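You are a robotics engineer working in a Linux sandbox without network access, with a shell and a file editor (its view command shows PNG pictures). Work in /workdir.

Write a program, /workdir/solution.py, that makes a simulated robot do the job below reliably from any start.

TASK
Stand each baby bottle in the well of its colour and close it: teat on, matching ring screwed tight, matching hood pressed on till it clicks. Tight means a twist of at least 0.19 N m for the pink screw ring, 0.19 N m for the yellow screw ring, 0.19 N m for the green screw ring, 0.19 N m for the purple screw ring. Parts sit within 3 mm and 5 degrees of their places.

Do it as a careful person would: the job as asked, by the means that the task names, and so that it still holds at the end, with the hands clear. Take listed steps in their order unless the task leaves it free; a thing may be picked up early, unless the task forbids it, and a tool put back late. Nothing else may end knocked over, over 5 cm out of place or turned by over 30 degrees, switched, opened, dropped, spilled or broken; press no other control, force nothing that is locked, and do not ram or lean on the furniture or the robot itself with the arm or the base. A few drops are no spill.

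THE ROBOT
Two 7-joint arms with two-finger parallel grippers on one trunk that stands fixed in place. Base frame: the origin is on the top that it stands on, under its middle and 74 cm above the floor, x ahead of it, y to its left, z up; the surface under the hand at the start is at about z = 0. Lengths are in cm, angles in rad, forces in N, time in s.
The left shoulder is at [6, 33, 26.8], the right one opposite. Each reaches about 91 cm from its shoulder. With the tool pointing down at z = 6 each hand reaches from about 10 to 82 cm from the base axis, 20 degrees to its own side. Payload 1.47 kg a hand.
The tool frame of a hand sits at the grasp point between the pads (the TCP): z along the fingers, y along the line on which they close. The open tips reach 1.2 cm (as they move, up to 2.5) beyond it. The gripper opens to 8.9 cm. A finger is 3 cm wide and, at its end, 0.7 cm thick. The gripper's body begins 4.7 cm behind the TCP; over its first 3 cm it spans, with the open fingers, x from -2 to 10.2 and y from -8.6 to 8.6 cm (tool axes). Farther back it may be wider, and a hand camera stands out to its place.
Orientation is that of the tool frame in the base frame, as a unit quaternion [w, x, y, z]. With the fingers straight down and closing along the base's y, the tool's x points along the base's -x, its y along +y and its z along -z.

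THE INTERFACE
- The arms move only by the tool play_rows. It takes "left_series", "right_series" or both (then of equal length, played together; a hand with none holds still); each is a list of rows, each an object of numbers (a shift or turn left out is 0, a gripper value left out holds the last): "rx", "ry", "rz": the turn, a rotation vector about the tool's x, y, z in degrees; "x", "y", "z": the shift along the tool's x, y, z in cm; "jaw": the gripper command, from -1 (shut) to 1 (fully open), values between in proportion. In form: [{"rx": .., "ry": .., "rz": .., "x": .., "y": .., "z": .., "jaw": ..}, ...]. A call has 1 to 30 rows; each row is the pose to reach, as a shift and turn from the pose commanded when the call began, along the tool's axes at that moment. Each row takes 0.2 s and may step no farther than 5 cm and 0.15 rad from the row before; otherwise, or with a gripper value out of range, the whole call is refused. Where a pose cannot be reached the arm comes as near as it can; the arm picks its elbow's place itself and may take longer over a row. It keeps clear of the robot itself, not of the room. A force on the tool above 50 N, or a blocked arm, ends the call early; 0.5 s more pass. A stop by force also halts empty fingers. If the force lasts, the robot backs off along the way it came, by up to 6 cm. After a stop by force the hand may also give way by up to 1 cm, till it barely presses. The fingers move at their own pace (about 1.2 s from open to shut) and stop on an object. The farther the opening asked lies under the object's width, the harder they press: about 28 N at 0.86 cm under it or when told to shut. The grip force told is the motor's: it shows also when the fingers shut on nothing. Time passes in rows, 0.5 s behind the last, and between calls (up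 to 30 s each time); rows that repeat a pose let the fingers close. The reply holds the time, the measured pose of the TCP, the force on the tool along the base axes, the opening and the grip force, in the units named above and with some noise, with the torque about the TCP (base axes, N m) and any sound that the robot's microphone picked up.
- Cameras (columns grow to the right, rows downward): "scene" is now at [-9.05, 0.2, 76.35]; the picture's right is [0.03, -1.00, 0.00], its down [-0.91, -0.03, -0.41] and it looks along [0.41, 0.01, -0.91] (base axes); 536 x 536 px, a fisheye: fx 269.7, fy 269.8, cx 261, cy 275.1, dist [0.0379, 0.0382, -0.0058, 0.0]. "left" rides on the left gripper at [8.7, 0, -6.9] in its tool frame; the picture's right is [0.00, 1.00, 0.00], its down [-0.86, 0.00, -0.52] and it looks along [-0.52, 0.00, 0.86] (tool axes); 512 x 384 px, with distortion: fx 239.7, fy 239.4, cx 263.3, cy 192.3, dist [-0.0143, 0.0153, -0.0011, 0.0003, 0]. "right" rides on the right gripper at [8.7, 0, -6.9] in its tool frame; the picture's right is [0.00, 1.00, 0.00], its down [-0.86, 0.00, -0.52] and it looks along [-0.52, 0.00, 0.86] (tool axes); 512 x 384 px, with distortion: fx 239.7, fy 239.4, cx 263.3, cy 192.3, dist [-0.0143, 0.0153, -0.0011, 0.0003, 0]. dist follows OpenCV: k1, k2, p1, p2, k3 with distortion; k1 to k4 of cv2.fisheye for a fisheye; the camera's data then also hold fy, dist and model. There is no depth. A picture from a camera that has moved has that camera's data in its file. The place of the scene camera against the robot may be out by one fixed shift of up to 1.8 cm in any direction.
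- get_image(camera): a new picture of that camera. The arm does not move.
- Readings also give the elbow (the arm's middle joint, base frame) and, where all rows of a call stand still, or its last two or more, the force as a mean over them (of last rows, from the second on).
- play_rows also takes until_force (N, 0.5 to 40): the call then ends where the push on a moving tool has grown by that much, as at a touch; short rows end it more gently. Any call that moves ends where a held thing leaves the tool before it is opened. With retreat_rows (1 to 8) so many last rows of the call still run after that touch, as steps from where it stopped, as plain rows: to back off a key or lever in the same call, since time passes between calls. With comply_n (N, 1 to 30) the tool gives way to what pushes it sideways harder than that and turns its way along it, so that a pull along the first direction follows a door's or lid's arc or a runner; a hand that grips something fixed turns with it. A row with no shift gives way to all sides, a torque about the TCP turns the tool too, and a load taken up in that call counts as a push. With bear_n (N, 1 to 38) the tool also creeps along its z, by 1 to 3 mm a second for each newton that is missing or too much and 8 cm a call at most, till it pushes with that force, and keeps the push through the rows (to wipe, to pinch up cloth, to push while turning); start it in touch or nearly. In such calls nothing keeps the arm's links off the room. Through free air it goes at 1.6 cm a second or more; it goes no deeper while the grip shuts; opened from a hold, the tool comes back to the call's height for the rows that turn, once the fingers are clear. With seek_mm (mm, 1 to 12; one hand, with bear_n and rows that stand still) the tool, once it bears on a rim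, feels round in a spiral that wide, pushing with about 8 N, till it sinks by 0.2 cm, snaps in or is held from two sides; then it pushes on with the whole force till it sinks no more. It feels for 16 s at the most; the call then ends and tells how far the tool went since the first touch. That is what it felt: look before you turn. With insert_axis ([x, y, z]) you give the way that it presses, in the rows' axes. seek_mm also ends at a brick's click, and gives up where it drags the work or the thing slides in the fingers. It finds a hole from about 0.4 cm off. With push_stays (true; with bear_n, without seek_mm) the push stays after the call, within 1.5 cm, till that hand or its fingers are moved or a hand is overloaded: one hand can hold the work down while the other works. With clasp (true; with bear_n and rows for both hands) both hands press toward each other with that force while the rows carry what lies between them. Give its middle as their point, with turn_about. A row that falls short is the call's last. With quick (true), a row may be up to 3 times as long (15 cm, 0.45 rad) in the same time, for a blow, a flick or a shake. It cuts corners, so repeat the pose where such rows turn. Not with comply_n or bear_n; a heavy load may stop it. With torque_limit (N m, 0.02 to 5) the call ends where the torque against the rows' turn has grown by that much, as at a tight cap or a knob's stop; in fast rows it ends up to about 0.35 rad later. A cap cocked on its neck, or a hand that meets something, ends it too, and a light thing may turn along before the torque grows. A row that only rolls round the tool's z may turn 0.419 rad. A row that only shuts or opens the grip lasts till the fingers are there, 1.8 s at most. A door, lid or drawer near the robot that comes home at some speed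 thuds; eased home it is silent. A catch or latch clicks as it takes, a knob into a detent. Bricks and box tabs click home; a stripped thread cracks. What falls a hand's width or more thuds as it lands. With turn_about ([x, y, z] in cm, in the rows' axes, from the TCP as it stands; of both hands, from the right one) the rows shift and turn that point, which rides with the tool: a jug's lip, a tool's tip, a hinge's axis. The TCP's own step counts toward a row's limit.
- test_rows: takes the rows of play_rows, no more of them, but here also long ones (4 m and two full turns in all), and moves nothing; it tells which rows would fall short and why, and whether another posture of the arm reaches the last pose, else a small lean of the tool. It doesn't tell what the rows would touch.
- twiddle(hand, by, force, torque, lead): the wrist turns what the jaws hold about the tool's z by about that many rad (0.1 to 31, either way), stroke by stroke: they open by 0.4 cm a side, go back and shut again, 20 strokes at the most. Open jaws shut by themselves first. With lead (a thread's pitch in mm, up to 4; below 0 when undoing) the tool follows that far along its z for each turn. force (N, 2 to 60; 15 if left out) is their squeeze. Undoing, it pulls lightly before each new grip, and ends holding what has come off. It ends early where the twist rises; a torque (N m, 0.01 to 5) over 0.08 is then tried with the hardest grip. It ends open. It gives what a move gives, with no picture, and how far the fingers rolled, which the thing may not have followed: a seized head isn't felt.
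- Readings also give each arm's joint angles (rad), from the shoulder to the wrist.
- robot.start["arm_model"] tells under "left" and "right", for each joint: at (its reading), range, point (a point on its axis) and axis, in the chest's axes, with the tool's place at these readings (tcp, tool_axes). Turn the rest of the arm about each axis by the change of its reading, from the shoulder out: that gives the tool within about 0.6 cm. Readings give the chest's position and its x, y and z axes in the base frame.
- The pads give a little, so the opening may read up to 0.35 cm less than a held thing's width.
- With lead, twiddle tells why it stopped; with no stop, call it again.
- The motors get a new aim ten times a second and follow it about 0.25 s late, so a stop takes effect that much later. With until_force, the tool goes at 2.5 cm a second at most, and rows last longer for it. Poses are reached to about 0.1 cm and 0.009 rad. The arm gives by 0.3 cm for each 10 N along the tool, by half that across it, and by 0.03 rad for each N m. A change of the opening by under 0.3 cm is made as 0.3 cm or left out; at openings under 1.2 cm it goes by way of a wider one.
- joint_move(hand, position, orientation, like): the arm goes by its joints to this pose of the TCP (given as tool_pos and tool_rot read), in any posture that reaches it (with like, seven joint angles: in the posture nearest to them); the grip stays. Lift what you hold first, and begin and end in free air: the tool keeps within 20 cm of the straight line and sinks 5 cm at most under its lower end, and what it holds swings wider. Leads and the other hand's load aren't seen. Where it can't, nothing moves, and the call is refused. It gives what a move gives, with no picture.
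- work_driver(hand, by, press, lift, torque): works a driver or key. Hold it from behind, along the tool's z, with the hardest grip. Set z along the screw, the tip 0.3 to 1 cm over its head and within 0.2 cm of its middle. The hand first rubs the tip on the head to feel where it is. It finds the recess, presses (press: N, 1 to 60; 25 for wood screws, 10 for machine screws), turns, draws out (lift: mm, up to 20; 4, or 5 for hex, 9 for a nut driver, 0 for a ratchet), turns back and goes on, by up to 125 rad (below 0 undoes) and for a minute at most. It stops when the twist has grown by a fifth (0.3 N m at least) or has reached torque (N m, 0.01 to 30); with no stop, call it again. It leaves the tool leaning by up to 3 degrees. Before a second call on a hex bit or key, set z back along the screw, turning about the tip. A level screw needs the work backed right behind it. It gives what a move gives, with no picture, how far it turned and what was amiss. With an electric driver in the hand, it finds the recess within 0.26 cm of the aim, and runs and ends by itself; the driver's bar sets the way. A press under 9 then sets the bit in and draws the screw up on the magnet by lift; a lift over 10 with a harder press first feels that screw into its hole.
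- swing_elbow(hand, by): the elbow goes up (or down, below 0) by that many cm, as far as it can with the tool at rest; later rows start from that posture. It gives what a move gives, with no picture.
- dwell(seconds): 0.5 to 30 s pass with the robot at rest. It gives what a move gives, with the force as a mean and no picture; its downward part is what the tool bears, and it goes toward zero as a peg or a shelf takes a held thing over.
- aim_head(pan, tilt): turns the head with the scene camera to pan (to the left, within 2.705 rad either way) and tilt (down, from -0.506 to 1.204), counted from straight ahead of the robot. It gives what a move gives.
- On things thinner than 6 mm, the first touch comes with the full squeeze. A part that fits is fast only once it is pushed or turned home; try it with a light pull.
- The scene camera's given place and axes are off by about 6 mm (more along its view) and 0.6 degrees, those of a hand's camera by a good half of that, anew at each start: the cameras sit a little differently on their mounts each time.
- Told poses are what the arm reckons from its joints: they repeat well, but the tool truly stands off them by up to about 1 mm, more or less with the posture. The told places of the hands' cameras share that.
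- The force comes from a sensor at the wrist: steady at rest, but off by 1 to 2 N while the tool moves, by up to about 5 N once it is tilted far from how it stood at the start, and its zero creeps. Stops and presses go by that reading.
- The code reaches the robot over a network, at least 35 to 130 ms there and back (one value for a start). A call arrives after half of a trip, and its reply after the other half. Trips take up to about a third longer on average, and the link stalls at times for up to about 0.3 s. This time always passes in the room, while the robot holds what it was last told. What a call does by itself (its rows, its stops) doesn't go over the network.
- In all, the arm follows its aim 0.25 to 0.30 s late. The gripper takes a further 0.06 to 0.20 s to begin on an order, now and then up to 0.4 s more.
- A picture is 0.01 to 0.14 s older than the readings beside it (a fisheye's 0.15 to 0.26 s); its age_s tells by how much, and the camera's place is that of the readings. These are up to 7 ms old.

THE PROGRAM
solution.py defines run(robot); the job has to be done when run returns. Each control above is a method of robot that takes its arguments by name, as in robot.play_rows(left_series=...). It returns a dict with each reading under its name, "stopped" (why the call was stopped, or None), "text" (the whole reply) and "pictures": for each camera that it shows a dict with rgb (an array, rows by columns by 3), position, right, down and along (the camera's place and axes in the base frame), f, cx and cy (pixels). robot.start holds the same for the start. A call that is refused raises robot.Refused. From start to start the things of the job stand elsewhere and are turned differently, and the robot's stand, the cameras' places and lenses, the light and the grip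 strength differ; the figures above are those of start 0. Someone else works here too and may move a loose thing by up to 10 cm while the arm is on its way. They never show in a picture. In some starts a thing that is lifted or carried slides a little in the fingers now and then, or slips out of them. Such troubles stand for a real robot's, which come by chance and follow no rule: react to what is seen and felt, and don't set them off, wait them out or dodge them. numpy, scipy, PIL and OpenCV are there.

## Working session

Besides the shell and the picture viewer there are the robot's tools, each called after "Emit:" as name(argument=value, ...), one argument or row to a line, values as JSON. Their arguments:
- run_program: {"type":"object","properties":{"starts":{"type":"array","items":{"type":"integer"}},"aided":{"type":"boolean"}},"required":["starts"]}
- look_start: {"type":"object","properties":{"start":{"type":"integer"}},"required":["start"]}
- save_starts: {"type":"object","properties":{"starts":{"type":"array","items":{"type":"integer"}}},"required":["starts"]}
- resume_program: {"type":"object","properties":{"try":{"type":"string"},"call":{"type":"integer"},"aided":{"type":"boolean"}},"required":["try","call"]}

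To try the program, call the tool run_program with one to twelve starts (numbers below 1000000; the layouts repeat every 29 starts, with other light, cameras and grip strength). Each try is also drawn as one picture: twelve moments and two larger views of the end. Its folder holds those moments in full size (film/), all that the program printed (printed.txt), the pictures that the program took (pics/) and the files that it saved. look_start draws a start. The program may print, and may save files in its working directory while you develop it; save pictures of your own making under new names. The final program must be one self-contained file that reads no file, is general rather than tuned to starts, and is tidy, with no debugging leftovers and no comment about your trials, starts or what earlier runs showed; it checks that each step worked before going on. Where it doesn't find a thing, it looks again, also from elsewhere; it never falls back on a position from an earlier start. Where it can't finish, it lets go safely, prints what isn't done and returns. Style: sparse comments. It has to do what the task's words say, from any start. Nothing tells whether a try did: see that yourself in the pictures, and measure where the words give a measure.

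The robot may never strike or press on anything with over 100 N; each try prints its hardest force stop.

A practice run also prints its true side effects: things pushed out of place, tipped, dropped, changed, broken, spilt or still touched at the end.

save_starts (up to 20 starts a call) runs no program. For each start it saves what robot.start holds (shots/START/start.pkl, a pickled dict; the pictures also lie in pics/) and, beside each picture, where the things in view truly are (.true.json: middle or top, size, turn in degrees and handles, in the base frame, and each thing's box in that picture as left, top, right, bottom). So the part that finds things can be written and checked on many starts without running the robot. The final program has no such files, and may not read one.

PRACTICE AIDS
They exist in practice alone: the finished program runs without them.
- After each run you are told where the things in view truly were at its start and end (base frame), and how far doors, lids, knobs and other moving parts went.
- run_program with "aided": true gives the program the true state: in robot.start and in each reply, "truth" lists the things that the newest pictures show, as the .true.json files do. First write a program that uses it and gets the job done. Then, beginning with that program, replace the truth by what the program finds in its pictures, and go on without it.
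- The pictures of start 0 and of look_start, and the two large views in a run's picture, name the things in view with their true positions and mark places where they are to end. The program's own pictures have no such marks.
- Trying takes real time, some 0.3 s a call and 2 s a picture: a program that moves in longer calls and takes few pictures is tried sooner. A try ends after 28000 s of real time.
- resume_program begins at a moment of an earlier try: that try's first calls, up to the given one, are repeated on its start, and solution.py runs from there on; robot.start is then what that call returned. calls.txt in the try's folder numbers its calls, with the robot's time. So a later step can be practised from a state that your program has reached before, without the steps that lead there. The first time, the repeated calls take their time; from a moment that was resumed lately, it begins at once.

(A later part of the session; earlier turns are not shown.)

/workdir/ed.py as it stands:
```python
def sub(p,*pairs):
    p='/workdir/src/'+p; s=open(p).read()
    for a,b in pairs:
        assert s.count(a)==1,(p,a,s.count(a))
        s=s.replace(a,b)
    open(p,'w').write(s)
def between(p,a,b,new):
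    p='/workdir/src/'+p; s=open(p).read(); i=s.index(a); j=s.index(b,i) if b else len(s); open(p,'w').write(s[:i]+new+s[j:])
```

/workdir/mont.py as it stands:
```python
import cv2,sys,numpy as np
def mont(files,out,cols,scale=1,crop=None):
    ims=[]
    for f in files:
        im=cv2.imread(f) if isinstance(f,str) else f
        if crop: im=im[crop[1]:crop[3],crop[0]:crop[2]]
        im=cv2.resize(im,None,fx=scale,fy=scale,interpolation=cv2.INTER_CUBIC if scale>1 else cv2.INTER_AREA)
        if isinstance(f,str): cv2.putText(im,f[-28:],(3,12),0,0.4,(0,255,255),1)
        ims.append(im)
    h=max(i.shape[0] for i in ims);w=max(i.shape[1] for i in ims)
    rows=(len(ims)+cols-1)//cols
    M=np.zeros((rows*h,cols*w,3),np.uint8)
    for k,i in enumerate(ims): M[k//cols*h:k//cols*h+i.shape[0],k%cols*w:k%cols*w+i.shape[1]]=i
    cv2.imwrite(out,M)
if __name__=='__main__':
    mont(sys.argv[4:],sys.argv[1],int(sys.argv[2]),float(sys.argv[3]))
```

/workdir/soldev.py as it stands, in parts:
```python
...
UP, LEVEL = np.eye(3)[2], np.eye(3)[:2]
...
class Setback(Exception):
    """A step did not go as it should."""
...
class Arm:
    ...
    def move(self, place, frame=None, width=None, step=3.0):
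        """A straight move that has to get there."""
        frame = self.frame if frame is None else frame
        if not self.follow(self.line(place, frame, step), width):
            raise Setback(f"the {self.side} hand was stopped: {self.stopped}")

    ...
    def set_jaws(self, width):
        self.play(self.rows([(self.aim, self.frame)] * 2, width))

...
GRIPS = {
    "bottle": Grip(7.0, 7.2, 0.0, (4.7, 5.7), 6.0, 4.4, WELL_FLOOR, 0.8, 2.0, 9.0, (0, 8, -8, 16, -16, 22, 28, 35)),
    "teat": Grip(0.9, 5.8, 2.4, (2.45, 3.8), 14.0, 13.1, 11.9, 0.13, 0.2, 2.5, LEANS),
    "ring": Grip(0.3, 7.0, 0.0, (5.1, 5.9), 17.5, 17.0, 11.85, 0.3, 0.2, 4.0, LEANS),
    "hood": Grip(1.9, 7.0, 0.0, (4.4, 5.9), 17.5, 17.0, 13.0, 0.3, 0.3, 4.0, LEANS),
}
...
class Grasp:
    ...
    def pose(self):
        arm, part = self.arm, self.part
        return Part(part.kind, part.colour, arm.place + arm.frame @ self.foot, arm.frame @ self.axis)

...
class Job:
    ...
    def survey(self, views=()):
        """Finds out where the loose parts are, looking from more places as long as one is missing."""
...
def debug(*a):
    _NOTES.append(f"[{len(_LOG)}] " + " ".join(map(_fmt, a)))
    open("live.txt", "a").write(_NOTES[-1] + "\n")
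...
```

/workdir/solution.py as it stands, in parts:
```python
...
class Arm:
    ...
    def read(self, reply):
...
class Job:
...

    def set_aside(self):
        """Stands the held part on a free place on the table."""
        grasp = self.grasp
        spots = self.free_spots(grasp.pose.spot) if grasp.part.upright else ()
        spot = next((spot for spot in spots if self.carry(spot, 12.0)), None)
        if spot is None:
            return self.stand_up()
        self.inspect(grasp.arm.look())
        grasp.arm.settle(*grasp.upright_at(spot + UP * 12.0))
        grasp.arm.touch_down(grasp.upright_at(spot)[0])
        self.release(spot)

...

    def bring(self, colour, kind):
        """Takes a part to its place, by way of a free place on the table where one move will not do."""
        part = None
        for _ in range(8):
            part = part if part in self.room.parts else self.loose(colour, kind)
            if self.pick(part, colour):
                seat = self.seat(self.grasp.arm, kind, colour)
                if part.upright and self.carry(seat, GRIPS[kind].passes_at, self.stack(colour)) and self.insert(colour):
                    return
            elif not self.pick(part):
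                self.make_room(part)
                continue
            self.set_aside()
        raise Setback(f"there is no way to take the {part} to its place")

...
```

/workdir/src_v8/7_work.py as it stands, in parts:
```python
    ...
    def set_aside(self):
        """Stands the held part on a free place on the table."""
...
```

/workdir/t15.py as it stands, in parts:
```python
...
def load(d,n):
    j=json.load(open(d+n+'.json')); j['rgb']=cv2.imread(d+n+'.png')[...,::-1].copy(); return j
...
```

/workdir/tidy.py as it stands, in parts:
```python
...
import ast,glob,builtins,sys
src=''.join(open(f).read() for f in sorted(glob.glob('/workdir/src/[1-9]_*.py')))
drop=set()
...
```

```bash
cd /workdir && P=runs/048_start654321/pics; awk '{printf "%s:%s:%s ", $1,$2,substr($4,1,5)}' runs/048_start654321/calls.txt | tr ' ' '\n' | sed -n 505,545p | tr '\n' ' '; python3 mont.py v/a.png 4 1.4 $P/531_right.png $P/534_right.png $P/537_right.png $P/555_right.png $P/558_right.png $P/561_right.png $P/570_right.png $P/575_right.png; python3 - <<'E'
from mont import mont
P='runs/048_start654321/pics/'
mont([P+n+'_right.png' for n in '531 534 537 555 558 561 570 583'.split()],'v/a.png',4,1.5,(156,140,366,360))
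import json,numpy as np
for n in '531 534 537 548 555 558 561 570 583'.split():
    p=json.load(open(P+n+'_right.json'))
    A=np.array([p['right'],p['down'],p['along']]); T=np.array([[0,1,0],[-0.86,0,-0.52],[-0.52,0,0.86]])
    F=A.T@T; print(n,(np.array(p['position'])-F@[8.7,0,-6.9]).round(2),F[:,2].round(2),F[:,1].round(2))
E
```

```text
505:907.0:test_ 506:910.0:play_ 507:910.1:get_i 508:910.3:test_ 509:912.5:play_ 510:912.6:get_i 511:913.4:play_ 512:915.1:play_ 513:917.1:play_ 514:918.5:play_ 515:920.4:play_ 516:921.7:joint 517:921.8:test_ 518:923.2:play_ 519:923.2:get_i 520:925.3:play_ 521:926.6:joint 522:926.7:test_ 523:928.1:play_ 524:928.2:get_i 525:929.0:play_ 526:934.8:play_ 527:934.9:get_i 528:935.8:play_ 529:938.2:play_ 530:940.1:play_ 531:940.2:get_i 532:940.4:test_ 533:942.8:play_ 534:942.9:get_i 535:943.9:play_ 536:945.5:play_ 537:946.4:play_ 538:946.5:get_i 539:946.7:test_ 540:948.9:play_ 541:949.0:get_i 542:949.9:play_ 543:954.7:play_ 544:957.0:play_ 545:958.4:play_ 531 [ 34.68 -30.86   4.16] [ 0. -0. -1.] [0.98 0.18 0.  ]
534 [25.31 -4.45 21.64] [-0. -0. -1.] [ 0.51  0.86 -0.  ]
537 [40.13  0.09 15.52] [ 0.01 -0.01 -1.  ] [ 0.64  0.77 -0.  ]
548 [39.87  0.09 20.87] [-0. -0. -1.] [-0. -1.  0.]
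555 [ 4.004e+01 -3.000e-02  4.250e+00] [ 0.    0.   -1.01] [-0. -1. -0.]
558 [24.99 -4.46 21.7 ] [-0.   -0.01 -1.  ] [-0.   -1.    0.01]
561 [4.012e+01 3.000e-02 1.618e+01] [-0.15  0.03 -0.99] [-0.17 -0.99 -0.  ]
570 [3.991e+01 3.000e-02 2.089e+01] [ 0.   -0.01 -1.  ] [ 0.   -1.    0.01]
583 [32.79  1.52  4.48] [-0.28 -0.   -0.97] [-0. -1.  0.]
```

View /workdir/v/a.png

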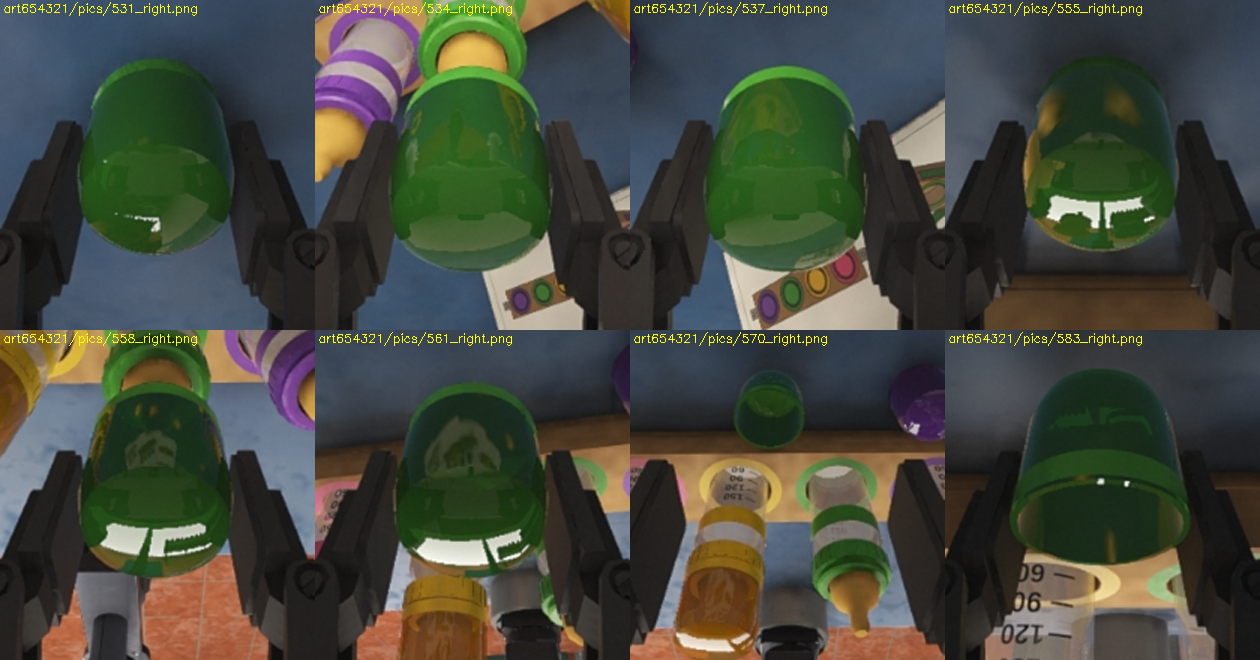

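```bash
cd /workdir && python3 - <<'E'
from ed import sub
import glob
f=[x for x in sorted(glob.glob('src/[1-9]_*.py')) if 'def set_aside' in open(x).read()][0][4:]
g=[x for x in sorted(glob.glob('src/[1-9]_*.py')) if 'def bring' in open(x).read()][0][4:]
print(f,g)
s=open('src/'+f).read(); i=s.index('def set_aside'); print(s[i:i+800])
s=open('src/'+g).read(); i=s.index('def bring'); print(s[i:i+1000])
E
sed -n 1496,1534p solution.py; sed -n 655,700p solution.py
```

```text
7_work.py 7_work.py
def set_aside(self):
        """Stands the held part on a free place on the table."""
        grasp = self.grasp
        spots = self.free_spots(grasp.pose.spot) if grasp.part.upright else ()
        spot = next((spot for spot in spots if self.carry(spot, 12.0)), None)
        if spot is None:
            return self.stand_up()
        self.inspect(grasp.arm.look())
        grasp.arm.settle(*grasp.upright_at(spot + UP * 12.0))
        grasp.arm.touch_down(grasp.upright_at(spot)[0])
        debug("aside", grasp.part, grasp.pose.foot)
        self.release(spot)

    def stand_up(self):
        """Turns the held part as far upright as the hand can and puts it down on a free place."""
        grasp = self.grasp
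        arm, kind = grasp.arm, grasp.part.kind
        ways = set_downs(kind, grasp
def bring(self, colour, kind):
        """Takes a part to its place, by way of a free place on the table where one move will not do."""
        part = None
        for _ in range(8):
            part = part if part in self.room.parts else self.loose(colour, kind)
            if self.pick(part, colour):
                seat = self.seat(self.grasp.arm, kind, colour)
                if part.upright and self.carry(seat, GRIPS[kind].passes_at, self.stack(colour)) and self.insert(colour):
                    return
            elif not self.pick(part):
                self.make_room(part)
                continue
            debug("RELAY", part)
            self.set_aside()
        raise Setback(f"there is no way to take the {part} to its place")

    def retrieve(self, colour, kind):
        """Looks whether a missing part has come down on the rack or its bottle, and takes it off if it sits askew."""
        well, stack, shade = self.room.wells[colour], self.stack(colour), None if kind == "
    def fish_out(self, part):
        """Pinches a small part any way round and lays it on a free place; False if no hand gets at it."""
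        stance = self.enter_any([] if part.kind == "bottle" else pinches(self.arms, self.room, part), 7.0)
        if stance is None:
            return False
        arm, closing = stance.arm, GRIPS[part.kind].closing
        if not arm.lower(stance.place, 5):
            arm.set_jaws(closing)
            self.grasp = Grasp(arm, part, (part.foot - arm.place) @ arm.frame, part.axis @ arm.frame)
            self.room.parts.remove(part)
            self.lay_down()
            self.release()
        return True

    def nudge(self, part):
        """Pushes a part out of its corner with the shut fingertips; False if no hand gets at it."""
        for stance, stroke in nudges(self.arms, self.room, part)[:12]:
            if self.enter(stance, 0.0, [(stance.place + stroke, stance.frame)]):
                arm = stance.arm
                if not arm.lower(stance.place, 5):
                    arm.lower(stance.place + stroke, 8)
                    arm.move(arm.aim - unit(stroke))
                arm.rise(HOVER)
                arm.set_jaws(FULL_OPEN)
                return True
        return False

    def make_room(self, part):
        """Moves away a neighbour of a part that can't be gripped, or else pinches and pushes it out by turns."""
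        others = [other for other in self.room.parts if other is not part and not other.home]
        gaps = {other: other.distance(part.shell()).min() for other in others}
        for other in sorted(gaps, key=gaps.get):
            if gaps[other] < 4 and self.pick(other):
                return self.set_aside()
        self.shifts.reverse()
        if not any(shift(part) for shift in self.shifts):
            raise Setback(f"the {part} is out of reach")
        self.survey()

class Short(Setback):
    """An arm could not get where it was sent."""


def jaw(width):
    return {} if width is None else {"jaw": float(np.clip(2 * width / FULL_OPEN - 1, -1, 1))}


class Arm:
    def __init__(self, robot, side):
        self.robot, self.side = robot, side
        self.chain = Chain(robot.start["arm_model"][side], np.array(robot.start["chest position"]))
        self.outward = np.sign(self.chain.base[1])
        self.mount, self.gains = np.zeros(7), white_gains([robot.start["pictures"][side]])
        self.wells, self.parked, self.clicked, self.dead_ends = {}, None, False, []
        self.read(robot.start)
        self.aim = self.place

    def read(self, reply):
        def value(name):
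            return np.array(reply[f"{self.side}_{name}"], float)

        self.place, self.frame = value("tool_pos"), Rotation.from_quat(np.roll(value("tool_rot"), -1)).as_matrix()
        self.joints, self.force, self.torque = value("joint angles"), value("ft_force"), value("torque")
        self.width = float(value("grip_width"))
        lines = reply.get("text", "").splitlines()
        self.stopped, self.short = reply.get("stopped"), any("out of reach" in line for line in lines)
        self.clicked |= any(line.startswith("heard") and ("snap" in line or "click" in line) for line in lines)

    def look(self):
        picture = self.robot.get_image(camera=self.side)["pictures"][self.side]
        return View(picture, (self.place, self.frame), self.width, self.gains, self.mount)

    def rows(self, poses, width=None):
        rows, last = [], np.zeros(3)
        for place, frame in poses:
            spin = turn_of(self.frame.T @ frame)
            last = min(spin, spin - 2 * np.pi * unit(spin), key=lambda option: np.linalg.norm(option - last))
            values = np.r_[(place - self.aim) @ self.frame, np.degrees(last)]
            rows.append(dict(zip(("x", "y", "z", "rx", "ry", "rz"), values.tolist()), **jaw(width)))
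        return rows

    def play(self, rows, **options):
        """Rows count from the pose last commanded, which the hand only comes near; `aim` keeps track of it."""
        aim = self.aim + self.frame @ [rows[-1].get(name, 0.0) for name in "xyz"]
        self.read(self.robot.play_rows(**{f"{self.side}_series": rows}, **options))
```

```bash
cd /workdir && python3 - <<'E'
from ed import sub
sub('7_work.py',
('''        debug("aside", grasp.part, grasp.pose.foot)
''','''        debug("aside", grasp.part, grasp.pose.foot)
        if not grasp.holds or grasp.pose.foot[2] > 2.5:
            raise Setback(f"the {grasp.part} did not get down to the table")
'''),
('''        part = None
        for _ in range(8):
            part = part if''','''        part = None
        for attempt in range(8):
            part = part if'''),
('''            debug("RELAY", part)
            self.set_aside()
''','''            debug("RELAY", part)
            self.set_aside()
            if attempt % 3 == 2 and part in self.room.parts:
                self.room.parts.remove(part)  # it may not stand the way it seems to
                self.survey()
'''))
E
cat > x6.py <<'E'


# ---- stress hook: forced regrips, and losses on the way down
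_insert, _touch = Job.insert, Arm.touch_down
_refuse = {("bottle", "yellow"): 3, ("teat", "green"): 1, ("ring", "purple"): 3, ("hood", "green"): 1}
_lose = []
def _ins(self, colour):
    key = (self.grasp.part.kind, colour)
    if _refuse.get(key):
        _refuse[key] -= 1
        if key[0] in ("teat", "hood"): _lose.append(GRIPS[key[0]])
        print("forced regrip", key)
        return False
    return _insert(self, colour)
def _td(self, place):
    if _lose:
        grip = _lose.pop()
        print("forced loss")
        self.move(self.aim - UP * 3)
        self.set_jaws(grip.opening); self.set_jaws(grip.closing)
        return
    _touch(self, place)
Job.insert, Arm.touch_down = _ins, _td
E
./mk.sh x6.py && echo built
```

```text
built
```

Emit:
run_program(
  starts=[139,90,132,104],
  aided=true,
)

```text
start 139: the program ran to its end; ended at 1511 s after 862 calls; force stops 0; side effects: none; picture: runs/049_start139/film.png
truly, at the start (base frame, cm): pink baby bottle middle [43.4, -30.4, 5.8], turned 139.0 degrees; yellow baby bottle middle [34.5, 15.3, 5.8], turned -161.0 degrees; bottle teat middle [45.9, -3.2, 2.2], turned 92.0 degrees; green baby bottle middle [34.1, -22.4, 5.8], turned -7.0 degrees; bottle teat middle [46.6, -17.0, 2.2], turned -137.0 degrees; purple baby bottle middle [44.4, 24.7, 5.8], turned -103.0 degrees; bottle teat middle [43.1, 4.1, 2.2], turned 63.0 degrees; pink screw ring middle [42.1, -45.4, 0.9], turned -173.0 degrees; pink bottle hood middle [34.2, -3.7, 2.3], turned 171.0 degrees; yellow screw ring middle [12.4, -23.7, 0.9], turned 89.0 degrees; yellow bottle hood middle [29.6, 24.8, 2.3], turned -67.0 degrees; green screw ring middle [22.5, 38.3, 0.9], turned 157.0 degrees; green bottle hood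 middle [34.6, -30.8, 2.3], turned 177.0 degrees; purple screw ring middle [43.7, 40.7, 0.9], turned 36.0 degrees; purple bottle hood middle [33.4, -11.6, 2.3], turned -90.0 degrees; leaflet middle [63.0, -0.2, 13.3], turned -84.0 degrees
truly, at the end (base frame, cm): pink baby bottle middle [25.2, 13.3, 6.6], turned 75.0 degrees; yellow baby bottle middle [25.1, 4.5, 6.6], turned -45.0 degrees; green baby bottle middle [25.0, -4.4, 6.6], turned -136.0 degrees; purple baby bottle middle [25.1, -13.2, 6.6], turned 94.0 degrees; pink screw ring middle [25.2, 13.3, 12.1], turned -26.0 degrees; pink bottle hood middle [25.2, 13.3, 14.8], turned -150.0 degrees; yellow screw ring middle [25.1, 4.5, 12.1], turned 111.0 degrees; yellow bottle hood middle [25.1, 4.5, 14.8], turned -76.0 degrees; green screw ring middle [25.0, -4.4, 12.1], turned 124.0 degrees; green bottle hood middle [25.0, -4.4, 14.8], turned -155.0 degrees; purple screw ring middle [25.1, -13.2, 12.1], turned 41.0 degrees; purple bottle hood middle [25.1, -13.2, 14.8], turned -103.0 degrees
forced regrip ('bottle', 'yellow')
forced regrip ('bottle', 'yellow')
forced regrip ('bottle', 'yellow')
Setback: the teat did not get there: stopped in row 10 (left hand): the held thing left the tool; the commanded pose is now the measured one
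forced regrip ('teat', 'green')
forced loss
Setback: the teat did not get down to the table
forced regrip ('ring', 'purple')
forced regrip ('ring', 'purple')
forced regrip ('ring', 'purple')
forced regrip ('hood', 'green')
forced loss
Setback: the green hood did not get down to the table
pink: done
yellow: done
green: done
purple: done

start 90: the program ran to its end; ended at 1760 s after 1054 calls; force stops 0; side effects: none; picture: runs/049_start90/film.png
truly, at the start (base frame, cm): pink baby bottle middle [33.8, -26.0, 5.8], turned -39.0 degrees; bottle teat middle [29.8, 28.8, 2.2], turned -146.0 degrees; yellow baby bottle middle [32.2, 16.5, 5.8], turned -81.0 degrees; bottle teat middle [8.5, -22.8, 2.2], turned 177.0 degrees; green baby bottle middle [35.9, -48.3, 5.8], turned -153.0 degrees; bottle teat middle [36.4, -36.8, 2.2], turned -138.0 degrees; purple baby bottle middle [45.9, -5.4, 5.8], turned -97.0 degrees; bottle teat middle [37.0, 8.1, 2.2], turned 4.0 degrees; pink screw ring middle [54.8, -27.5, 0.9], turned 114.0 degrees; pink bottle hood middle [6.9, 20.5, 2.3], turned 26.0 degrees; yellow screw ring middle [10.2, -14.5, 0.9], turned -32.0 degrees; yellow bottle hood middle [45.6, 31.9, 2.3], turned 34.0 degrees; green screw ring middle [37.5, 0.4, 0.9], turned -25.0 degrees; green bottle hood middle [27.7, -36.2, 2.3], turned 24.0 degrees; purple screw ring middle [22.1, 32.2, 0.9], turned -81.0 degrees; purple bottle hood middle [39.0, -14.0, 2.3], turned -72.0 degrees
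truly, at the end (base frame, cm): pink baby bottle middle [25.0, 13.2, 6.6], turned -135.0 degrees; yellow baby bottle middle [25.0, 4.5, 6.6], turned 118.0 degrees; green baby bottle middle [25.1, -4.4, 6.6], turned 165.0 degrees; purple baby bottle middle [25.1, -13.3, 6.6], turned 134.0 degrees; pink screw ring middle [25.0, 13.2, 12.1], turned -146.0 degrees; pink bottle hood middle [25.0, 13.2, 14.8], turned 66.0 degrees; yellow screw ring middle [25.0, 4.5, 12.1], turned 9.0 degrees; yellow bottle hood middle [25.0, 4.5, 14.8], turned -5.0 degrees; green screw ring middle [25.1, -4.4, 12.1], turned 33.0 degrees; green bottle hood middle [25.1, -4.4, 14.8], turned 46.0 degrees; purple screw ring middle [25.1, -13.3, 12.1], turned -111.0 degrees; purple bottle hood middle [25.1, -13.3, 14.8], turned -54.0 degrees
forced regrip ('bottle', 'yellow')
forced regrip ('bottle', 'yellow')
forced regrip ('bottle', 'yellow')
forced regrip ('teat', 'green')
forced loss
Setback: the teat did not get down to the table
forced regrip ('ring', 'purple')
forced regrip ('ring', 'purple')
forced regrip ('ring', 'purple')
forced regrip ('hood', 'green')
forced loss
Setback: the green hood did not get down to the table
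Setback: the green hood could not be picked up
Setback: the green hood could not be picked up
Setback: the green hood could not be picked up
pink: done
yellow: done
green: done
purple: done

start 132: the program ran to its end; ended at 1339 s after 758 calls; force stops 0; side effects: none; picture: runs/049_start132/film.png
truly, at the start (base frame, cm): pink baby bottle middle [18.0, 10.5, 5.8], turned -10.0 degrees; bottle teat middle [43.6, 35.3, 2.2], turned 134.0 degrees; yellow baby bottle middle [16.3, 25.0, 5.8], turned 14.0 degrees; bottle teat middle [46.3, -6.5, 2.2], turned 4.0 degrees; green baby bottle middle [42.1, 5.8, 5.8], turned -79.0 degrees; bottle teat middle [26.1, -13.4, 2.2], turned -85.0 degrees; purple baby bottle middle [40.8, 54.8, 5.8], turned 67.0 degrees; bottle teat middle [42.3, 17.1, 2.2], turned 149.0 degrees; pink screw ring middle [36.5, -8.7, 0.9], turned -140.0 degrees; pink bottle hood middle [34.8, 25.2, 2.3], turned -177.0 degrees; yellow screw ring middle [37.9, -20.3, 0.9], turned 173.0 degrees; green screw ring middle [34.6, 45.7, 0.9], turned 45.0 degrees; green bottle hood middle [26.3, -30.5, 2.3], turned -135.0 degrees; purple screw ring middle [20.4, 58.4, 0.9], turned -149.0 degrees; purple bottle hood middle [12.4, -10.1, 2.3], turned -27.0 degrees; leaflet middle [60.5, 24.1, 13.3], turned -84.0 degrees
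truly, at the end (base frame, cm): pink baby bottle middle [24.9, 33.3, 6.6], turned -82.0 degrees; yellow baby bottle middle [24.9, 24.4, 6.6], turned 103.0 degrees; green baby bottle middle [25.0, 15.5, 6.6], turned 146.0 degrees; purple baby bottle middle [25.2, 6.9, 6.6], turned -167.0 degrees; pink screw ring middle [24.9, 33.3, 12.1], turned -32.0 degrees; pink bottle hood middle [24.9, 33.3, 14.8], turned -166.0 degrees; yellow screw ring middle [24.9, 24.4, 12.1], turned -99.0 degrees; yellow bottle hood middle [24.9, 24.4, 14.8], turned -116.0 degrees; green screw ring middle [25.0, 15.5, 12.1], turned 20.0 degrees; green bottle hood middle [25.0, 15.5, 14.8], turned -75.0 degrees; purple screw ring middle [25.2, 6.9, 12.1], turned -133.0 degrees; purple bottle hood middle [25.2, 6.9, 14.8], turned -19.0 degrees
forced regrip ('bottle', 'yellow')
forced regrip ('bottle', 'yellow')
forced regrip ('bottle', 'yellow')
forced regrip ('teat', 'green')
forced loss
Setback: the teat did not get down to the table
forced regrip ('ring', 'purple')
forced regrip ('ring', 'purple')
forced regrip ('ring', 'purple')
forced regrip ('hood', 'green')
forced loss
Setback: the green hood did not get down to the table
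pink: done
yellow: done
green: done
purple: done

start 104: the program ran to its end; ended at 1567 s after 961 calls; force stops 0; side effects: none; picture: runs/049_start104/film.png
truly, at the start (base frame, cm): pink baby bottle middle [39.7, -60.7, 5.8], turned -7.0 degrees; bottle teat middle [29.1, 20.5, 2.2], turned 169.0 degrees; yellow baby bottle middle [44.7, 18.3, 5.8], turned -148.0 degrees; bottle teat middle [39.4, -12.7, 2.2], turned -127.0 degrees; green baby bottle middle [24.2, -51.4, 5.8], turned -139.0 degrees; bottle teat middle [27.4, -34.0, 2.2], turned 42.0 degrees; purple baby bottle middle [17.9, -14.5, 5.8], turned 98.0 degrees; bottle teat middle [10.4, -9.3, 2.2], turned -61.0 degrees; pink screw ring middle [40.4, -35.9, 0.9], turned -92.0 degrees; pink bottle hood middle [36.8, 5.0, 2.3], turned 85.0 degrees; yellow screw ring middle [38.8, -50.4, 0.9], turned 7.0 degrees; yellow bottle hood middle [42.2, 32.7, 2.3], turned 11.0 degrees; green screw ring middle [11.9, 3.0, 0.9], turned 38.0 degrees; green bottle hood middle [20.0, -37.9, 2.3], turned 86.0 degrees; purple screw ring middle [18.1, 19.4, 0.9], turned 66.0 degrees; purple bottle hood middle [38.7, -23.9, 2.3], turned -59.0 degrees
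truly, at the end (base frame, cm): pink baby bottle middle [24.9, 3.3, 6.6], turned -45.0 degrees; yellow baby bottle middle [25.1, -5.5, 6.6], turned 99.0 degrees; green baby bottle middle [25.0, -14.4, 6.6], turned 115.0 degrees; purple baby bottle middle [25.1, -23.1, 6.6], turned 10.0 degrees; pink screw ring middle [24.9, 3.3, 12.1], turned 21.0 degrees; pink bottle hood middle [24.9, 3.3, 14.8], turned 93.0 degrees; yellow screw ring middle [25.1, -5.5, 12.2], turned 148.0 degrees; yellow bottle hood middle [25.1, -5.5, 14.8], turned -46.0 degrees; green screw ring middle [25.0, -14.4, 12.1], turned 61.0 degrees; green bottle hood middle [25.0, -14.4, 14.8], turned 63.0 degrees; purple screw ring middle [25.1, -23.1, 12.1], turned 31.0 degrees; purple bottle hood middle [25.1, -23.1, 14.8], turned -48.0 degrees; leaflet middle [59.2, -10.0, 13.3], turned -92.0 degrees
forced regrip ('bottle', 'yellow')
forced regrip ('bottle', 'yellow')
forced regrip ('bottle', 'yellow')
forced regrip ('teat', 'green')
forced loss
Setback: the teat did not get down to the table
forced regrip ('ring', 'purple')
forced regrip ('ring', 'purple')
forced regrip ('ring', 'purple')
forced regrip ('hood', 'green')
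forced loss
Setback: the green hood did not get down to the table
Setback: the green hood could not be stood up
pink: done
yellow: done
green: done
purple: done
```

```bash
cd /workdir && python3 tidy.py && cp solution.py final_050.py; ls runs/049_start90; n=$(grep -n "aside green hood" runs/049_start90/notes.txt | head -1 | cut -d: -f1); tail -n +$n runs/049_start90/notes.txt | cut -c1-170 | head -75
```

```text
undefined set()
long lines [] lines 1784
calls.txt
film
film.png
live.txt
log.pkl
notes.txt
pics
printed.txt
solution.py
[767] aside green hood [39.98 -0.01  8.95]
[767] SETBACK the green hood did not get down to the table 
[783] ways (([0. 0. 1.], 0.38), ([ 0.  0. -1.], 0.48), ([ 0.  0. -1.], 0.48), ([-1.    0.08  0.  ], 0.42), ([-0.9  -0.44  0.  ], 0.46), ([ 0.63 -0.78  0.  ], 0.44), ([-0.
[783] found green hood [50.19 -3.69  4.5 ] [ 0.  0. -1.] 1.47
[783] missing ()
[783] ===== green hood
[785] test every row is in reach
[786] pick green hood [ 0.  0. -1.] left lean -63.00 fold 0 cost 11.89
[787] reconsider green hood 1.00 0.69
[789] reconsider green hood 1.00 0.62
[791] TOUCHED green hood
[796] test every row is in reach
[797] pick green hood [ 0.  0. -1.] left lean -63.00 fold 0 cost 11.89
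[798] reconsider green hood 1.00 0.69
[800] reconsider green hood 1.00 0.69
[801] TOUCHED green hood
[805] test every row is in reach
[806] pick green hood [ 0.  0. -1.] left lean -63.00 fold 0 cost 11.89
[807] reconsider green hood 1.00 0.69
[809] reconsider green hood 1.00 0.69
[810] TOUCHED green hood
[814] test every row is in reach
[815] pick green hood [ 0.  0. -1.] left lean -63.00 fold 0 cost 11.89
[816] reconsider green hood 1.00 0.69
[818] reconsider green hood 1.00 0.69
[819] TOUCHED green hood
[820] SETBACK the green hood could not be picked up 
[835] ways (([0. 0. 1.], 0.41), ([ 0.  0. -1.], 0.53), ([ 0.  0. -1.], 0.53), ([-0.99  0.11  0.  ], 0.42), ([ 0.59 -0.81  0.  ], 0.46), ([0.6 0.8 0. ], 0.42), ([-0.66  0.
[835] found green hood [50.16 -3.89  4.5 ] [ 0.  0. -1.] 1.54
[835] missing ()
[835] ===== purple hood
[837] test every row is in reach
[838] pick purple hood [0. 0. 1.] right lean 0.00 fold 0 cost 0.00
[839] locate purple hood 1.50 score 0.43 quality 0.89 [ 38.99 -14.1    0.  ]
[842] locate purple hood 1.50 score 0.45 quality 0.94 [ 38.9  -14.07   0.  ]
[846] in hand purple hood quality 0.94 shift [0.08 0.03 0.  ] pivot 0.00 foot [ 38.98 -14.13  -0.  ]
[847] test every row is in reach
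[847] carry at 21.66 goal cost 0.09
[849] in hand purple hood quality 0.84 shift [ 0.05 -0.01 -0.09] pivot 0.45 foot [ 25.09 -13.33  17.62]
[849] seat bottle purple quality 0.76 shift [0.05 0.07 0.  ] [ 25.04 -13.43   0.8 ]
[851] put purple hood True high -0.34 off [ 0.11  0.06 -0.34] [-0.4 -0.8  1.3]
[852] hood [ 25.24 -13.23  12.48] True True [-0.5 -0.9  1.6]
[855] seat bottle purple quality 0.79 shift [0.06 0.05 0.  ] [ 25.1  -13.38   0.8 ]
[855] check ([ 25.47 -13.2   13.  ], [-0.01  0.01  1.  ], 0.70)
[855] ===== green hood
[858] test every row is in reach
[859] pick green hood [ 0.  0. -1.] right lean -63.00 fold 0 cost 11.74
[860] reconsider green hood 1.00 0.69
[863] reconsider green hood 1.00 0.69
[864] TOUCHED green hood
[868] test every row is in reach
[869] pick green hood [ 0.  0. -1.] right lean -63.00 fold 0 cost 11.74
[870] reconsider green hood 1.00 0.69
[873] reconsider green hood 1.00 0.69
[874] TOUCHED green hood
[878] test every row is in reach
[879] pick green hood [ 0.  0. -1.] right lean -63.00 fold 0 cost 11.74
[880] reconsider green hood 1.00 0.69
[882] reconsider green hood 1.00 0.69
[883] TOUCHED green hood
[887] test every row is in reach
[888] pick green hood [ 0.  0. -1.] right lean -63.00 fold 0 cost 11.74
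[889] reconsider green hood 1.00 0.75
[889] ways (([0. 0. 1.], 0.30), ([ 0.  0. -1.], 0.39), ([ 0.  0. -1.], 0.39), ([-0.99  0.15  0.  ], 0.35), ([ 0.6 -0.8  0. ], 0.40), ([0.85 0.53 0.  ], 0.37), ([-0.91 -0.
[889]   now ([51.9  -3.19  2.72], [-0.91 -0.4   0.  ]) [51.55 -3.44  2.72] [-0.99 -0.13  0.  ] 0.57
[889] MOVED green hood
[889] SETBACK the green hood could not be picked up 
[904] ways (([0. 0. 1.], 0.41), ([ 0.  0. -1.], 0.45), ([ 0.  0. -1.], 0.45), ([-1.    0.09  0.  ], 0.44), ([-0.87  0.49  0.  ], 0.38), ([-0.76 -0.65  0.  ], 0.43), ([1. 
[904] found green hood [49.93 -3.59  4.5 ] [ 0.  0. -1.] 1.06
[904] missing ()
[904] ===== green hood
[906] test every row is in reach
[907] pick green hood [ 0.  0. -1.] left lean -63.00 fold 0 cost 11.02
[908] reconsider green hood 1.00 0.69
[910] reconsider green hood 1.00 0.62
```

```bash
cd /workdir && P=runs/049_start90/pics; ls $P | grep png | awk -F_ '$1>825 && $1<1060' | tr '\n' ' '; grep -n -E "pick green|TOUCHED|SETBACK|MOVED|found green" runs/049_start90/notes.txt | tail -32 | cut -c1-120;  python3 - <<'E'
import pickle,numpy as np
first,log=pickle.load(open('runs/049_start90/log.pkl','rb'))
for i in range(786,812):
    n,a,r=log[i-1]
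    t=[ (x.get('middle'),x.get('name'),x.get('size')) for x in r.get('truth',[]) if 'green bottle hood' in str(x.get('name'))]
    print(i,n,r.get('left_tool_pos'),r.get('left_ft_force'),r.get('left_grip_width'),str(r.get('stopped'))[:50],t)
E
sed -n 940,992p solution.py; grep -n "def hand_shape" -A22 solution.py;  grep -n "def finger_shapes" -A14 solution.py; sed -n 894,934p solution.py
```

```text
1003_left.png 1005_left.png 1007_left.png 1010_right.png 1012_right.png 1014_right.png 1018_right.png 1021_right.png 1025_right.png 1038_right.png 1040_right.png 1042_right.png 1044_right.png 1047_left.png 1050_left.png 1052_left.png 1054_left.png 1058_left.png 827_right.png 829_right.png 831_right.png 834_left.png 836_left.png 838_left.png 842_left.png 845_left.png 854_left.png 856_left.png 863_left.png 865_left.png 872_left.png 874_left.png 880_left.png 882_left.png 884_left.png 887_right.png 889_right.png 891_right.png 896_right.png 899_right.png 903_right.png 906_right.png 912_right.png 917_right.png 920_right.png 927_right.png 930_right.png 937_right.png 939_right.png 947_right.png 951_right.png 953_right.png 955_right.png 958_left.png 960_left.png 962_left.png 966_left.png 968_left.png 975_left.png 977_left.png 984_left.png 986_left.png 993_left.png 997_left.png 439:[801] TOUCHED green hood
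441:[806] pick green hood [ 0.  0. -1.] left lean -63.00 fold 0 cost 11.89
444:[810] TOUCHED green hood
446:[815] pick green hood [ 0.  0. -1.] left lean -63.00 fold 0 cost 11.89
449:[819] TOUCHED green hood
450:[820] SETBACK the green hood could not be picked up 
452:[835] found green hood [50.16 -3.89  4.5 ] [ 0.  0. -1.] 1.54
470:[859] pick green hood [ 0.  0. -1.] right lean -63.00 fold 0 cost 11.74
473:[864] TOUCHED green hood
475:[869] pick green hood [ 0.  0. -1.] right lean -63.00 fold 0 cost 11.74
478:[874] TOUCHED green hood
480:[879] pick green hood [ 0.  0. -1.] right lean -63.00 fold 0 cost 11.74
483:[883] TOUCHED green hood
485:[888] pick green hood [ 0.  0. -1.] right lean -63.00 fold 0 cost 11.74
489:[889] MOVED green hood
490:[889] SETBACK the green hood could not be picked up 
492:[904] found green hood [49.93 -3.59  4.5 ] [ 0.  0. -1.] 1.06
496:[907] pick green hood [ 0.  0. -1.] left lean -63.00 fold 0 cost 11.02
499:[911] TOUCHED green hood
501:[916] pick green hood [ 0.  0. -1.] left lean -63.00 fold 0 cost 11.02
504:[920] TOUCHED green hood
506:[925] pick green hood [ 0.  0. -1.] left lean -63.00 fold 0 cost 11.02
509:[929] TOUCHED green hood
511:[934] pick green hood [ 0.  0. -1.] left lean -63.00 fold 0 cost 11.02
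514:[939] TOUCHED green hood
515:[940] SETBACK the green hood could not be picked up 
517:[955] found green hood [49.77 -4.06  4.5 ] [ 0.  0. -1.] 1.44
521:[958] pick green hood [ 0.  0. -1.] right lean -56.00 fold 0 cost 10.53
533:[994] found green hood [41.96 -1.81  2.72] [-0.52 -0.85  0.  ] 1.64
536:[997] pick green hood [-0.52 -0.85  0.  ] left lean 35.00 fold 0 cost 3.18
546:[1032] found green hood [40.3   5.36  0.  ] [0. 0. 1.] 1.36
549:[1035] pick green hood [0. 0. 1.] right lean 0.00 fold 0 cost 0.15
786 play_rows [49.94, -3.77, 20.98] [1.6, -0.4, 1.0] 7.0 None [(None, 'green bottle hood', [5.6, 5.6, 4.5])]
787 get_image None None None None [(None, 'green bottle hood', [5.6, 5.6, 4.5])]
788 play_rows [49.99, -3.83, 8.43] [1.9, 0.0, 0.8] 7.0 None [(None, 'green bottle hood', [5.6, 5.6, 4.5])]
789 get_image None None None None [(None, 'green bottle hood', [5.6, 5.6, 4.5])]
790 play_rows [49.9, -3.72, 8.49] [2.2, 0.0, 0.7] 7.0 None [(None, 'green bottle hood', [5.6, 5.6, 4.5])]
791 play_rows [50.29, -5.0, 6.2] [1.9, 0.1, 1.9] 7.0 stopped in row 10 (left hand): the arm was blocked [(None, 'green bottle hood', [5.6, 5.6, 4.5])]
792 play_rows [50.14, -4.81, 20.6] [2.1, -0.2, 0.5] 7.0 None [(None, 'green bottle hood', [5.6, 5.6, 4.5])]
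793 play_rows [50.18, -4.77, 21.03] [2.1, -0.2, 0.9] 7.0 None [(None, 'green bottle hood', [5.6, 5.6, 4.5])]
794 play_rows [50.12, -4.73, 33.97] [1.9, 0.0, 1.1] 7.0 None [(None, 'green bottle hood', [5.6, 5.6, 4.5])]
795 joint_move [49.94, -3.62, 34.03] [1.8, -0.6, 1.1] 7.0 None [(None, 'green bottle hood', [5.6, 5.6, 4.5])]
796 test_rows None None None None [(None, 'green bottle hood', [5.6, 5.6, 4.5])]
797 play_rows [49.89, -3.76, 21.01] [1.7, -0.2, 0.6] 7.0 None [(None, 'green bottle hood', [5.6, 5.6, 4.5])]
798 get_image None None None None [(None, 'green bottle hood', [5.6, 5.6, 4.5])]
799 play_rows [49.93, -3.76, 8.44] [1.9, -0.3, 1.2] 7.0 None [(None, 'green bottle hood', [5.6, 5.6, 4.5])]
800 get_image None None None None [(None, 'green bottle hood', [5.6, 5.6, 4.5])]
801 play_rows [51.51, -5.1, 8.77] [1.7, -0.1, 0.9] 7.0 stopped in row 10 (left hand): the arm was blocked [(None, 'green bottle hood', [5.6, 5.6, 4.5])]
802 play_rows [51.41, -5.1, 20.98] [1.7, -0.2, 1.1] 7.0 None [(None, 'green bottle hood', [5.6, 5.6, 4.5])]
803 play_rows [51.4, -5.08, 34.01] [1.9, -0.3, 0.8] 7.0 None [(None, 'green bottle hood', [5.6, 5.6, 4.5])]
804 joint_move [49.92, -3.7, 34.02] [1.8, -0.1, 1.1] 7.0 None [(None, 'green bottle hood', [5.6, 5.6, 4.5])]
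805 test_rows None None None None [(None, 'green bottle hood', [5.6, 5.6, 4.5])]
806 play_rows [49.84, -3.66, 21.01] [2.1, -0.5, 0.7] 7.0 None [(None, 'green bottle hood', [5.6, 5.6, 4.5])]
807 get_image None None None None [(None, 'green bottle hood', [5.6, 5.6, 4.5])]
808 play_rows [49.85, -3.67, 8.48] [2.1, -0.2, 0.9] 7.0 None [(None, 'green bottle hood', [5.6, 5.6, 4.5])]
809 get_image None None None None [(None, 'green bottle hood', [5.6, 5.6, 4.5])]
810 play_rows [50.91, -4.96, 7.47] [1.8, 0.0, 0.9] 7.0 stopped in row 10 (left hand): the arm was blocked [(None, 'green bottle hood', [5.6, 5.6, 4.5])]
811 play_rows [50.9, -4.97, 20.94] [2.1, -0.2, 0.6] 7.0 None [(None, 'green bottle hood', [5.6, 5.6, 4.5])]


def set_downs(kind, foot, axis, headlong):
    """The best ways to put down a fallen part that lies so in the tool frame.

    Each is (cost, lean, the point on the table under the part, in the tool frame). A part that is left a little
    askew comes upright by itself, also from a short way above the table. A hood on its head is first laid on its side,
    and a bottle that can't be turned upright in this grip is laid down again.
    """
    part, hand, ways = Part(kind, None, foot, axis), hand_shape(GRIPS[kind].opening), []
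    shell = part.shell()
    for lean in np.radians(range(-84, 61, 2)):
        up = UP @ pointing_down(0, lean)
        floor = min((shell @ up).min(), (hand @ up).min() - (0.2 if kind == "bottle" else 0.6))
        gap, tilt = (shell @ up).min() - floor, np.arccos(np.clip(axis @ up, -1, 1))
        if kind == "bottle":
            cost = 20 * max(tilt - 0.04, 0) if tilt < 0.15 else 14.0 if abs(tilt - np.pi / 2) < 0.04 else np.inf
        else:
            cost = 20 * max(abs(tilt - 1.48) - 0.04 if headlong and kind == "hood" else tilt - 0.2, 0)
        if gap < (0.3 if kind == "bottle" else 3.2) and cost < np.inf:
            ways.append((cost + 0.5 * gap + 3 * ramp(-lean, 1.0, 1.5), lean, part.middle + up * (floor - part.middle @ up)))
    return sorted(ways, key=lambda way: way[0] + abs(way[1]) / 0.2)[:6]


def righting_stances(arm, arms, room, part, point):
    """(cost, stance) to take a fallen part at this point so that a turn about the line of the fingers stands it up."""
    grip, rated = GRIPS[part.kind], []
    floor = grip.rests_at + 0.7 if part.perched else 0.3
    for lean in np.radians(range(-63, 40, 7)):
        ahead = np.clip(lean, -1, 1)
        depth = (point[2] - floor - (1.5 - abs(ahead)) * abs(np.sin(lean))) / np.cos(lean)
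        pinch = np.array([ahead, 0, reach(grip.opening - 1.8) - min(depth, 1.4)])
        for yaws in [np.radians(range(0, 360, 15))] if part.headlong else bearing(part.axis) + np.array([[0], [np.pi]]):
            frames = np.array([pointing_down(yaw, lean) for yaw in yaws])
            places = point - frames @ pinch
            ways = set_downs(part.kind, (part.foot - places[0]) @ frames[0], part.axis @ frames[0], part.headlong)
            for cost, put_lean, _ in ways[:1]:
                picks = stances(arm, arms, room, places, frames, 0 * yaws + lean, grip.opening, HOVER, [part])
                rated += [(pick.cost + cost + abs(put_lean) / 0.2 + 8 * bool(pick.fold), pick) for pick in picks]
    return rated


def righting_choices(arms, room, part):
    """A fallen part is taken by its waist; a bottle farther down if need be."""
    for height in (WAIST[part.kind], 5.5, 2.5)[:3 if part.kind == "bottle" else 1]:
        rated = [entry for arm in arms for entry in righting_stances(arm, arms, room, part, part.foot + part.axis * height)]
        if rated:
            return sorted(rated, key=lambda entry: entry[0])
    return []


def pinches(arms, room, part):
    """Stances with a fallen part between the fingers any way round, a little towards its open side; best first."""
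549:def hand_shape(width):
550-    """Points on the hand and wrist in the tool frame."""
551-    return np.concatenate([*finger_shapes(width),
552-                           box((-2.4, 3.0), (-5, 5), (-4.3, -8), 2.5), box((-3.8, 3.8), (-5, 5), (-10, -15), 2.5),
553-                           box((-6.0, -3.0), (-2.6, 2.6), (-7.8, -11.6)), box((7.4, 11.3), (-1.6, 1.6), (-6, -9.8)),
554-                           box((4.0, 7.0), (-1.6, 1.6), (-9, -13), 2.0),
555-                           circle(12) * 4.5 - UP * 18, circle(12) * 4.5 - UP * 22])
556-
557-
558-@dataclass
559-class Room:
560-    """The things on the table, as far as they have been seen."""
561-    parts: list = field(default_factory=list)
562-    wells: dict = field(default_factory=dict)
563-    card: tuple | None = None
564-
565-    def distance(self, points, ignore=()):
566-        far = max([68.0] + [part.foot[0] + 7 for part in self.parts])
567-        gaps = [far - points[..., 0]]
568-        low, high = points.reshape(-1, 3).min(0) - 6, points.reshape(-1, 3).max(0) + 6
569-        for part in self.parts:
570-            ends = np.array([part.foot, part.foot + part.axis * part.height])
571-            if part not in ignore and (ends.max(0) > low).all() and (ends.min(0) < high).all():
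110:def finger_shapes(width):
111-    """For each finger, points on its blade and knuckle in the tool frame."""
112-    half, tip = width / 2, reach(width)
113-    finger = np.r_[box((-1.5, 1.5), (half, half + 0.8), (tip, tip - 1.3)),
114-                   box((-1.6, 1.6), (half, half + 1.4), (tip - 2.5, tip - 4.5), 2.0),
115-                   box((-1.6, 1.6), (half, half + 4.2), (tip - 5.5, -8.5), 2.2)]
116-    return finger, finger * [1, -1, 1]
117-
118-
119-# ---------------------------------------------------------------- pictures
120-
121-class View:
122-    """A hand camera's picture as colour maps; they read NaN where the scene is hidden."""
123-
124-    def __init__(self, picture, tool, width, gains, mount):
def stances(arm, arms, room, places, frames, leans, width, hover, between=()):
    """Which poses the arm can come down to from the hover height, cheapest first.

    The parts `between` the fingers only have to keep clear of the rest of the hand.
    """
    shape = hand_shape(width)
    hands = places[:, None] + shape @ frames.swapaxes(1, 2)
    cost = nearness(room.distance(hands, between).min(1), 0.2, 2.0) + nearness(hands[..., 2].min(1), 0.1, 0.2)
    cost += nearness(robot_distance(hands, arms).min(1), -0.3, 2.0) + np.abs(leans) / 0.2
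    sights = places[:, None] + np.linspace(CAMERA - UP * 5, UP * 2.5, 12) @ frames.swapaxes(1, 2)
    cost += 5 * ramp(robot_distance(sights, arms).min(1), 1.5, 0)
    other = next(other for other in arms if other is not arm)
    cost += 4 * ramp(post_distance(hands, other.chain.base, 6.4, 45).min(1), 11, 4)
    for part in between:
        cost += nearness(part.distance(hands[:, shape[:, 2] < -4]).min(1), 0.2, 0.8)
    index = np.argsort(cost)[:min(np.isfinite(cost).sum(), 150)]
    if not len(index):
        return []
    index, folds = (a.ravel() for a in np.meshgrid(index, range(len(Chain.FOLDS))))
    places, frames = places[index], frames[index]
    above = np.c_[places[:, :2], np.maximum(places[:, 2] + 3, hover)]
    joints, reached = arm.chain.solve(places, frames, folds)
    joints_above, reached_above = arm.chain.solve(above, frames, folds, joints)
    cost = cost[index] + 4.0 * (folds > 0) + ramp(np.abs(joints[:, 6]), 1.8, 3.0) + ramp(joints[:, 3], 2.9, 3.1)
    cost += ((np.linalg.norm(places - arm.chain.base, axis=1) - 40) / 30) ** 2 + 0.3 * (arm.parked is not None)
    cost[~(reached & reached_above) | (np.abs(joints_above - joints).max(1) > 2)] = np.inf
    for place, frame in arm.dead_ends:
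        near = np.linalg.norm((places - place)[:, :2], axis=1) < 8
        cost += 6 * near * (np.linalg.norm(frames - frame, axis=(1, 2)) < 1.2)
    for posture, tcp in ((joints, places), (joints_above, above)):
        upper, fore, wrist = arm.chain.links(posture)
        limbs = np.concatenate([upper[:, 3:], fore, wrist], 1)
        cost += nearness(np.minimum(robot_distance(limbs, arms), room.distance(limbs)).min(1) - 4.5, -1.0, 2.0) / 2
        cost += ramp(post_distance(limbs, other.chain.base, 0, 45).min(1), 24, 12) / 2
        gap = np.linalg.norm(((upper - tcp[:, None]) @ frames)[:, :, None] - shape[::7], axis=-1).min((1, 2))
        cost += nearness(gap - 6.0, -0.5, 2.0) / 2
    return [Stance(arm, places[i], frames[i], leans[index[i]], folds[i], cost[i], above[i], joints_above[i])
            for i in np.argsort(cost) if np.isfinite(cost[i])]


def stances_round(arm, arms, room, foot, holds, width, hover, between=()):
```

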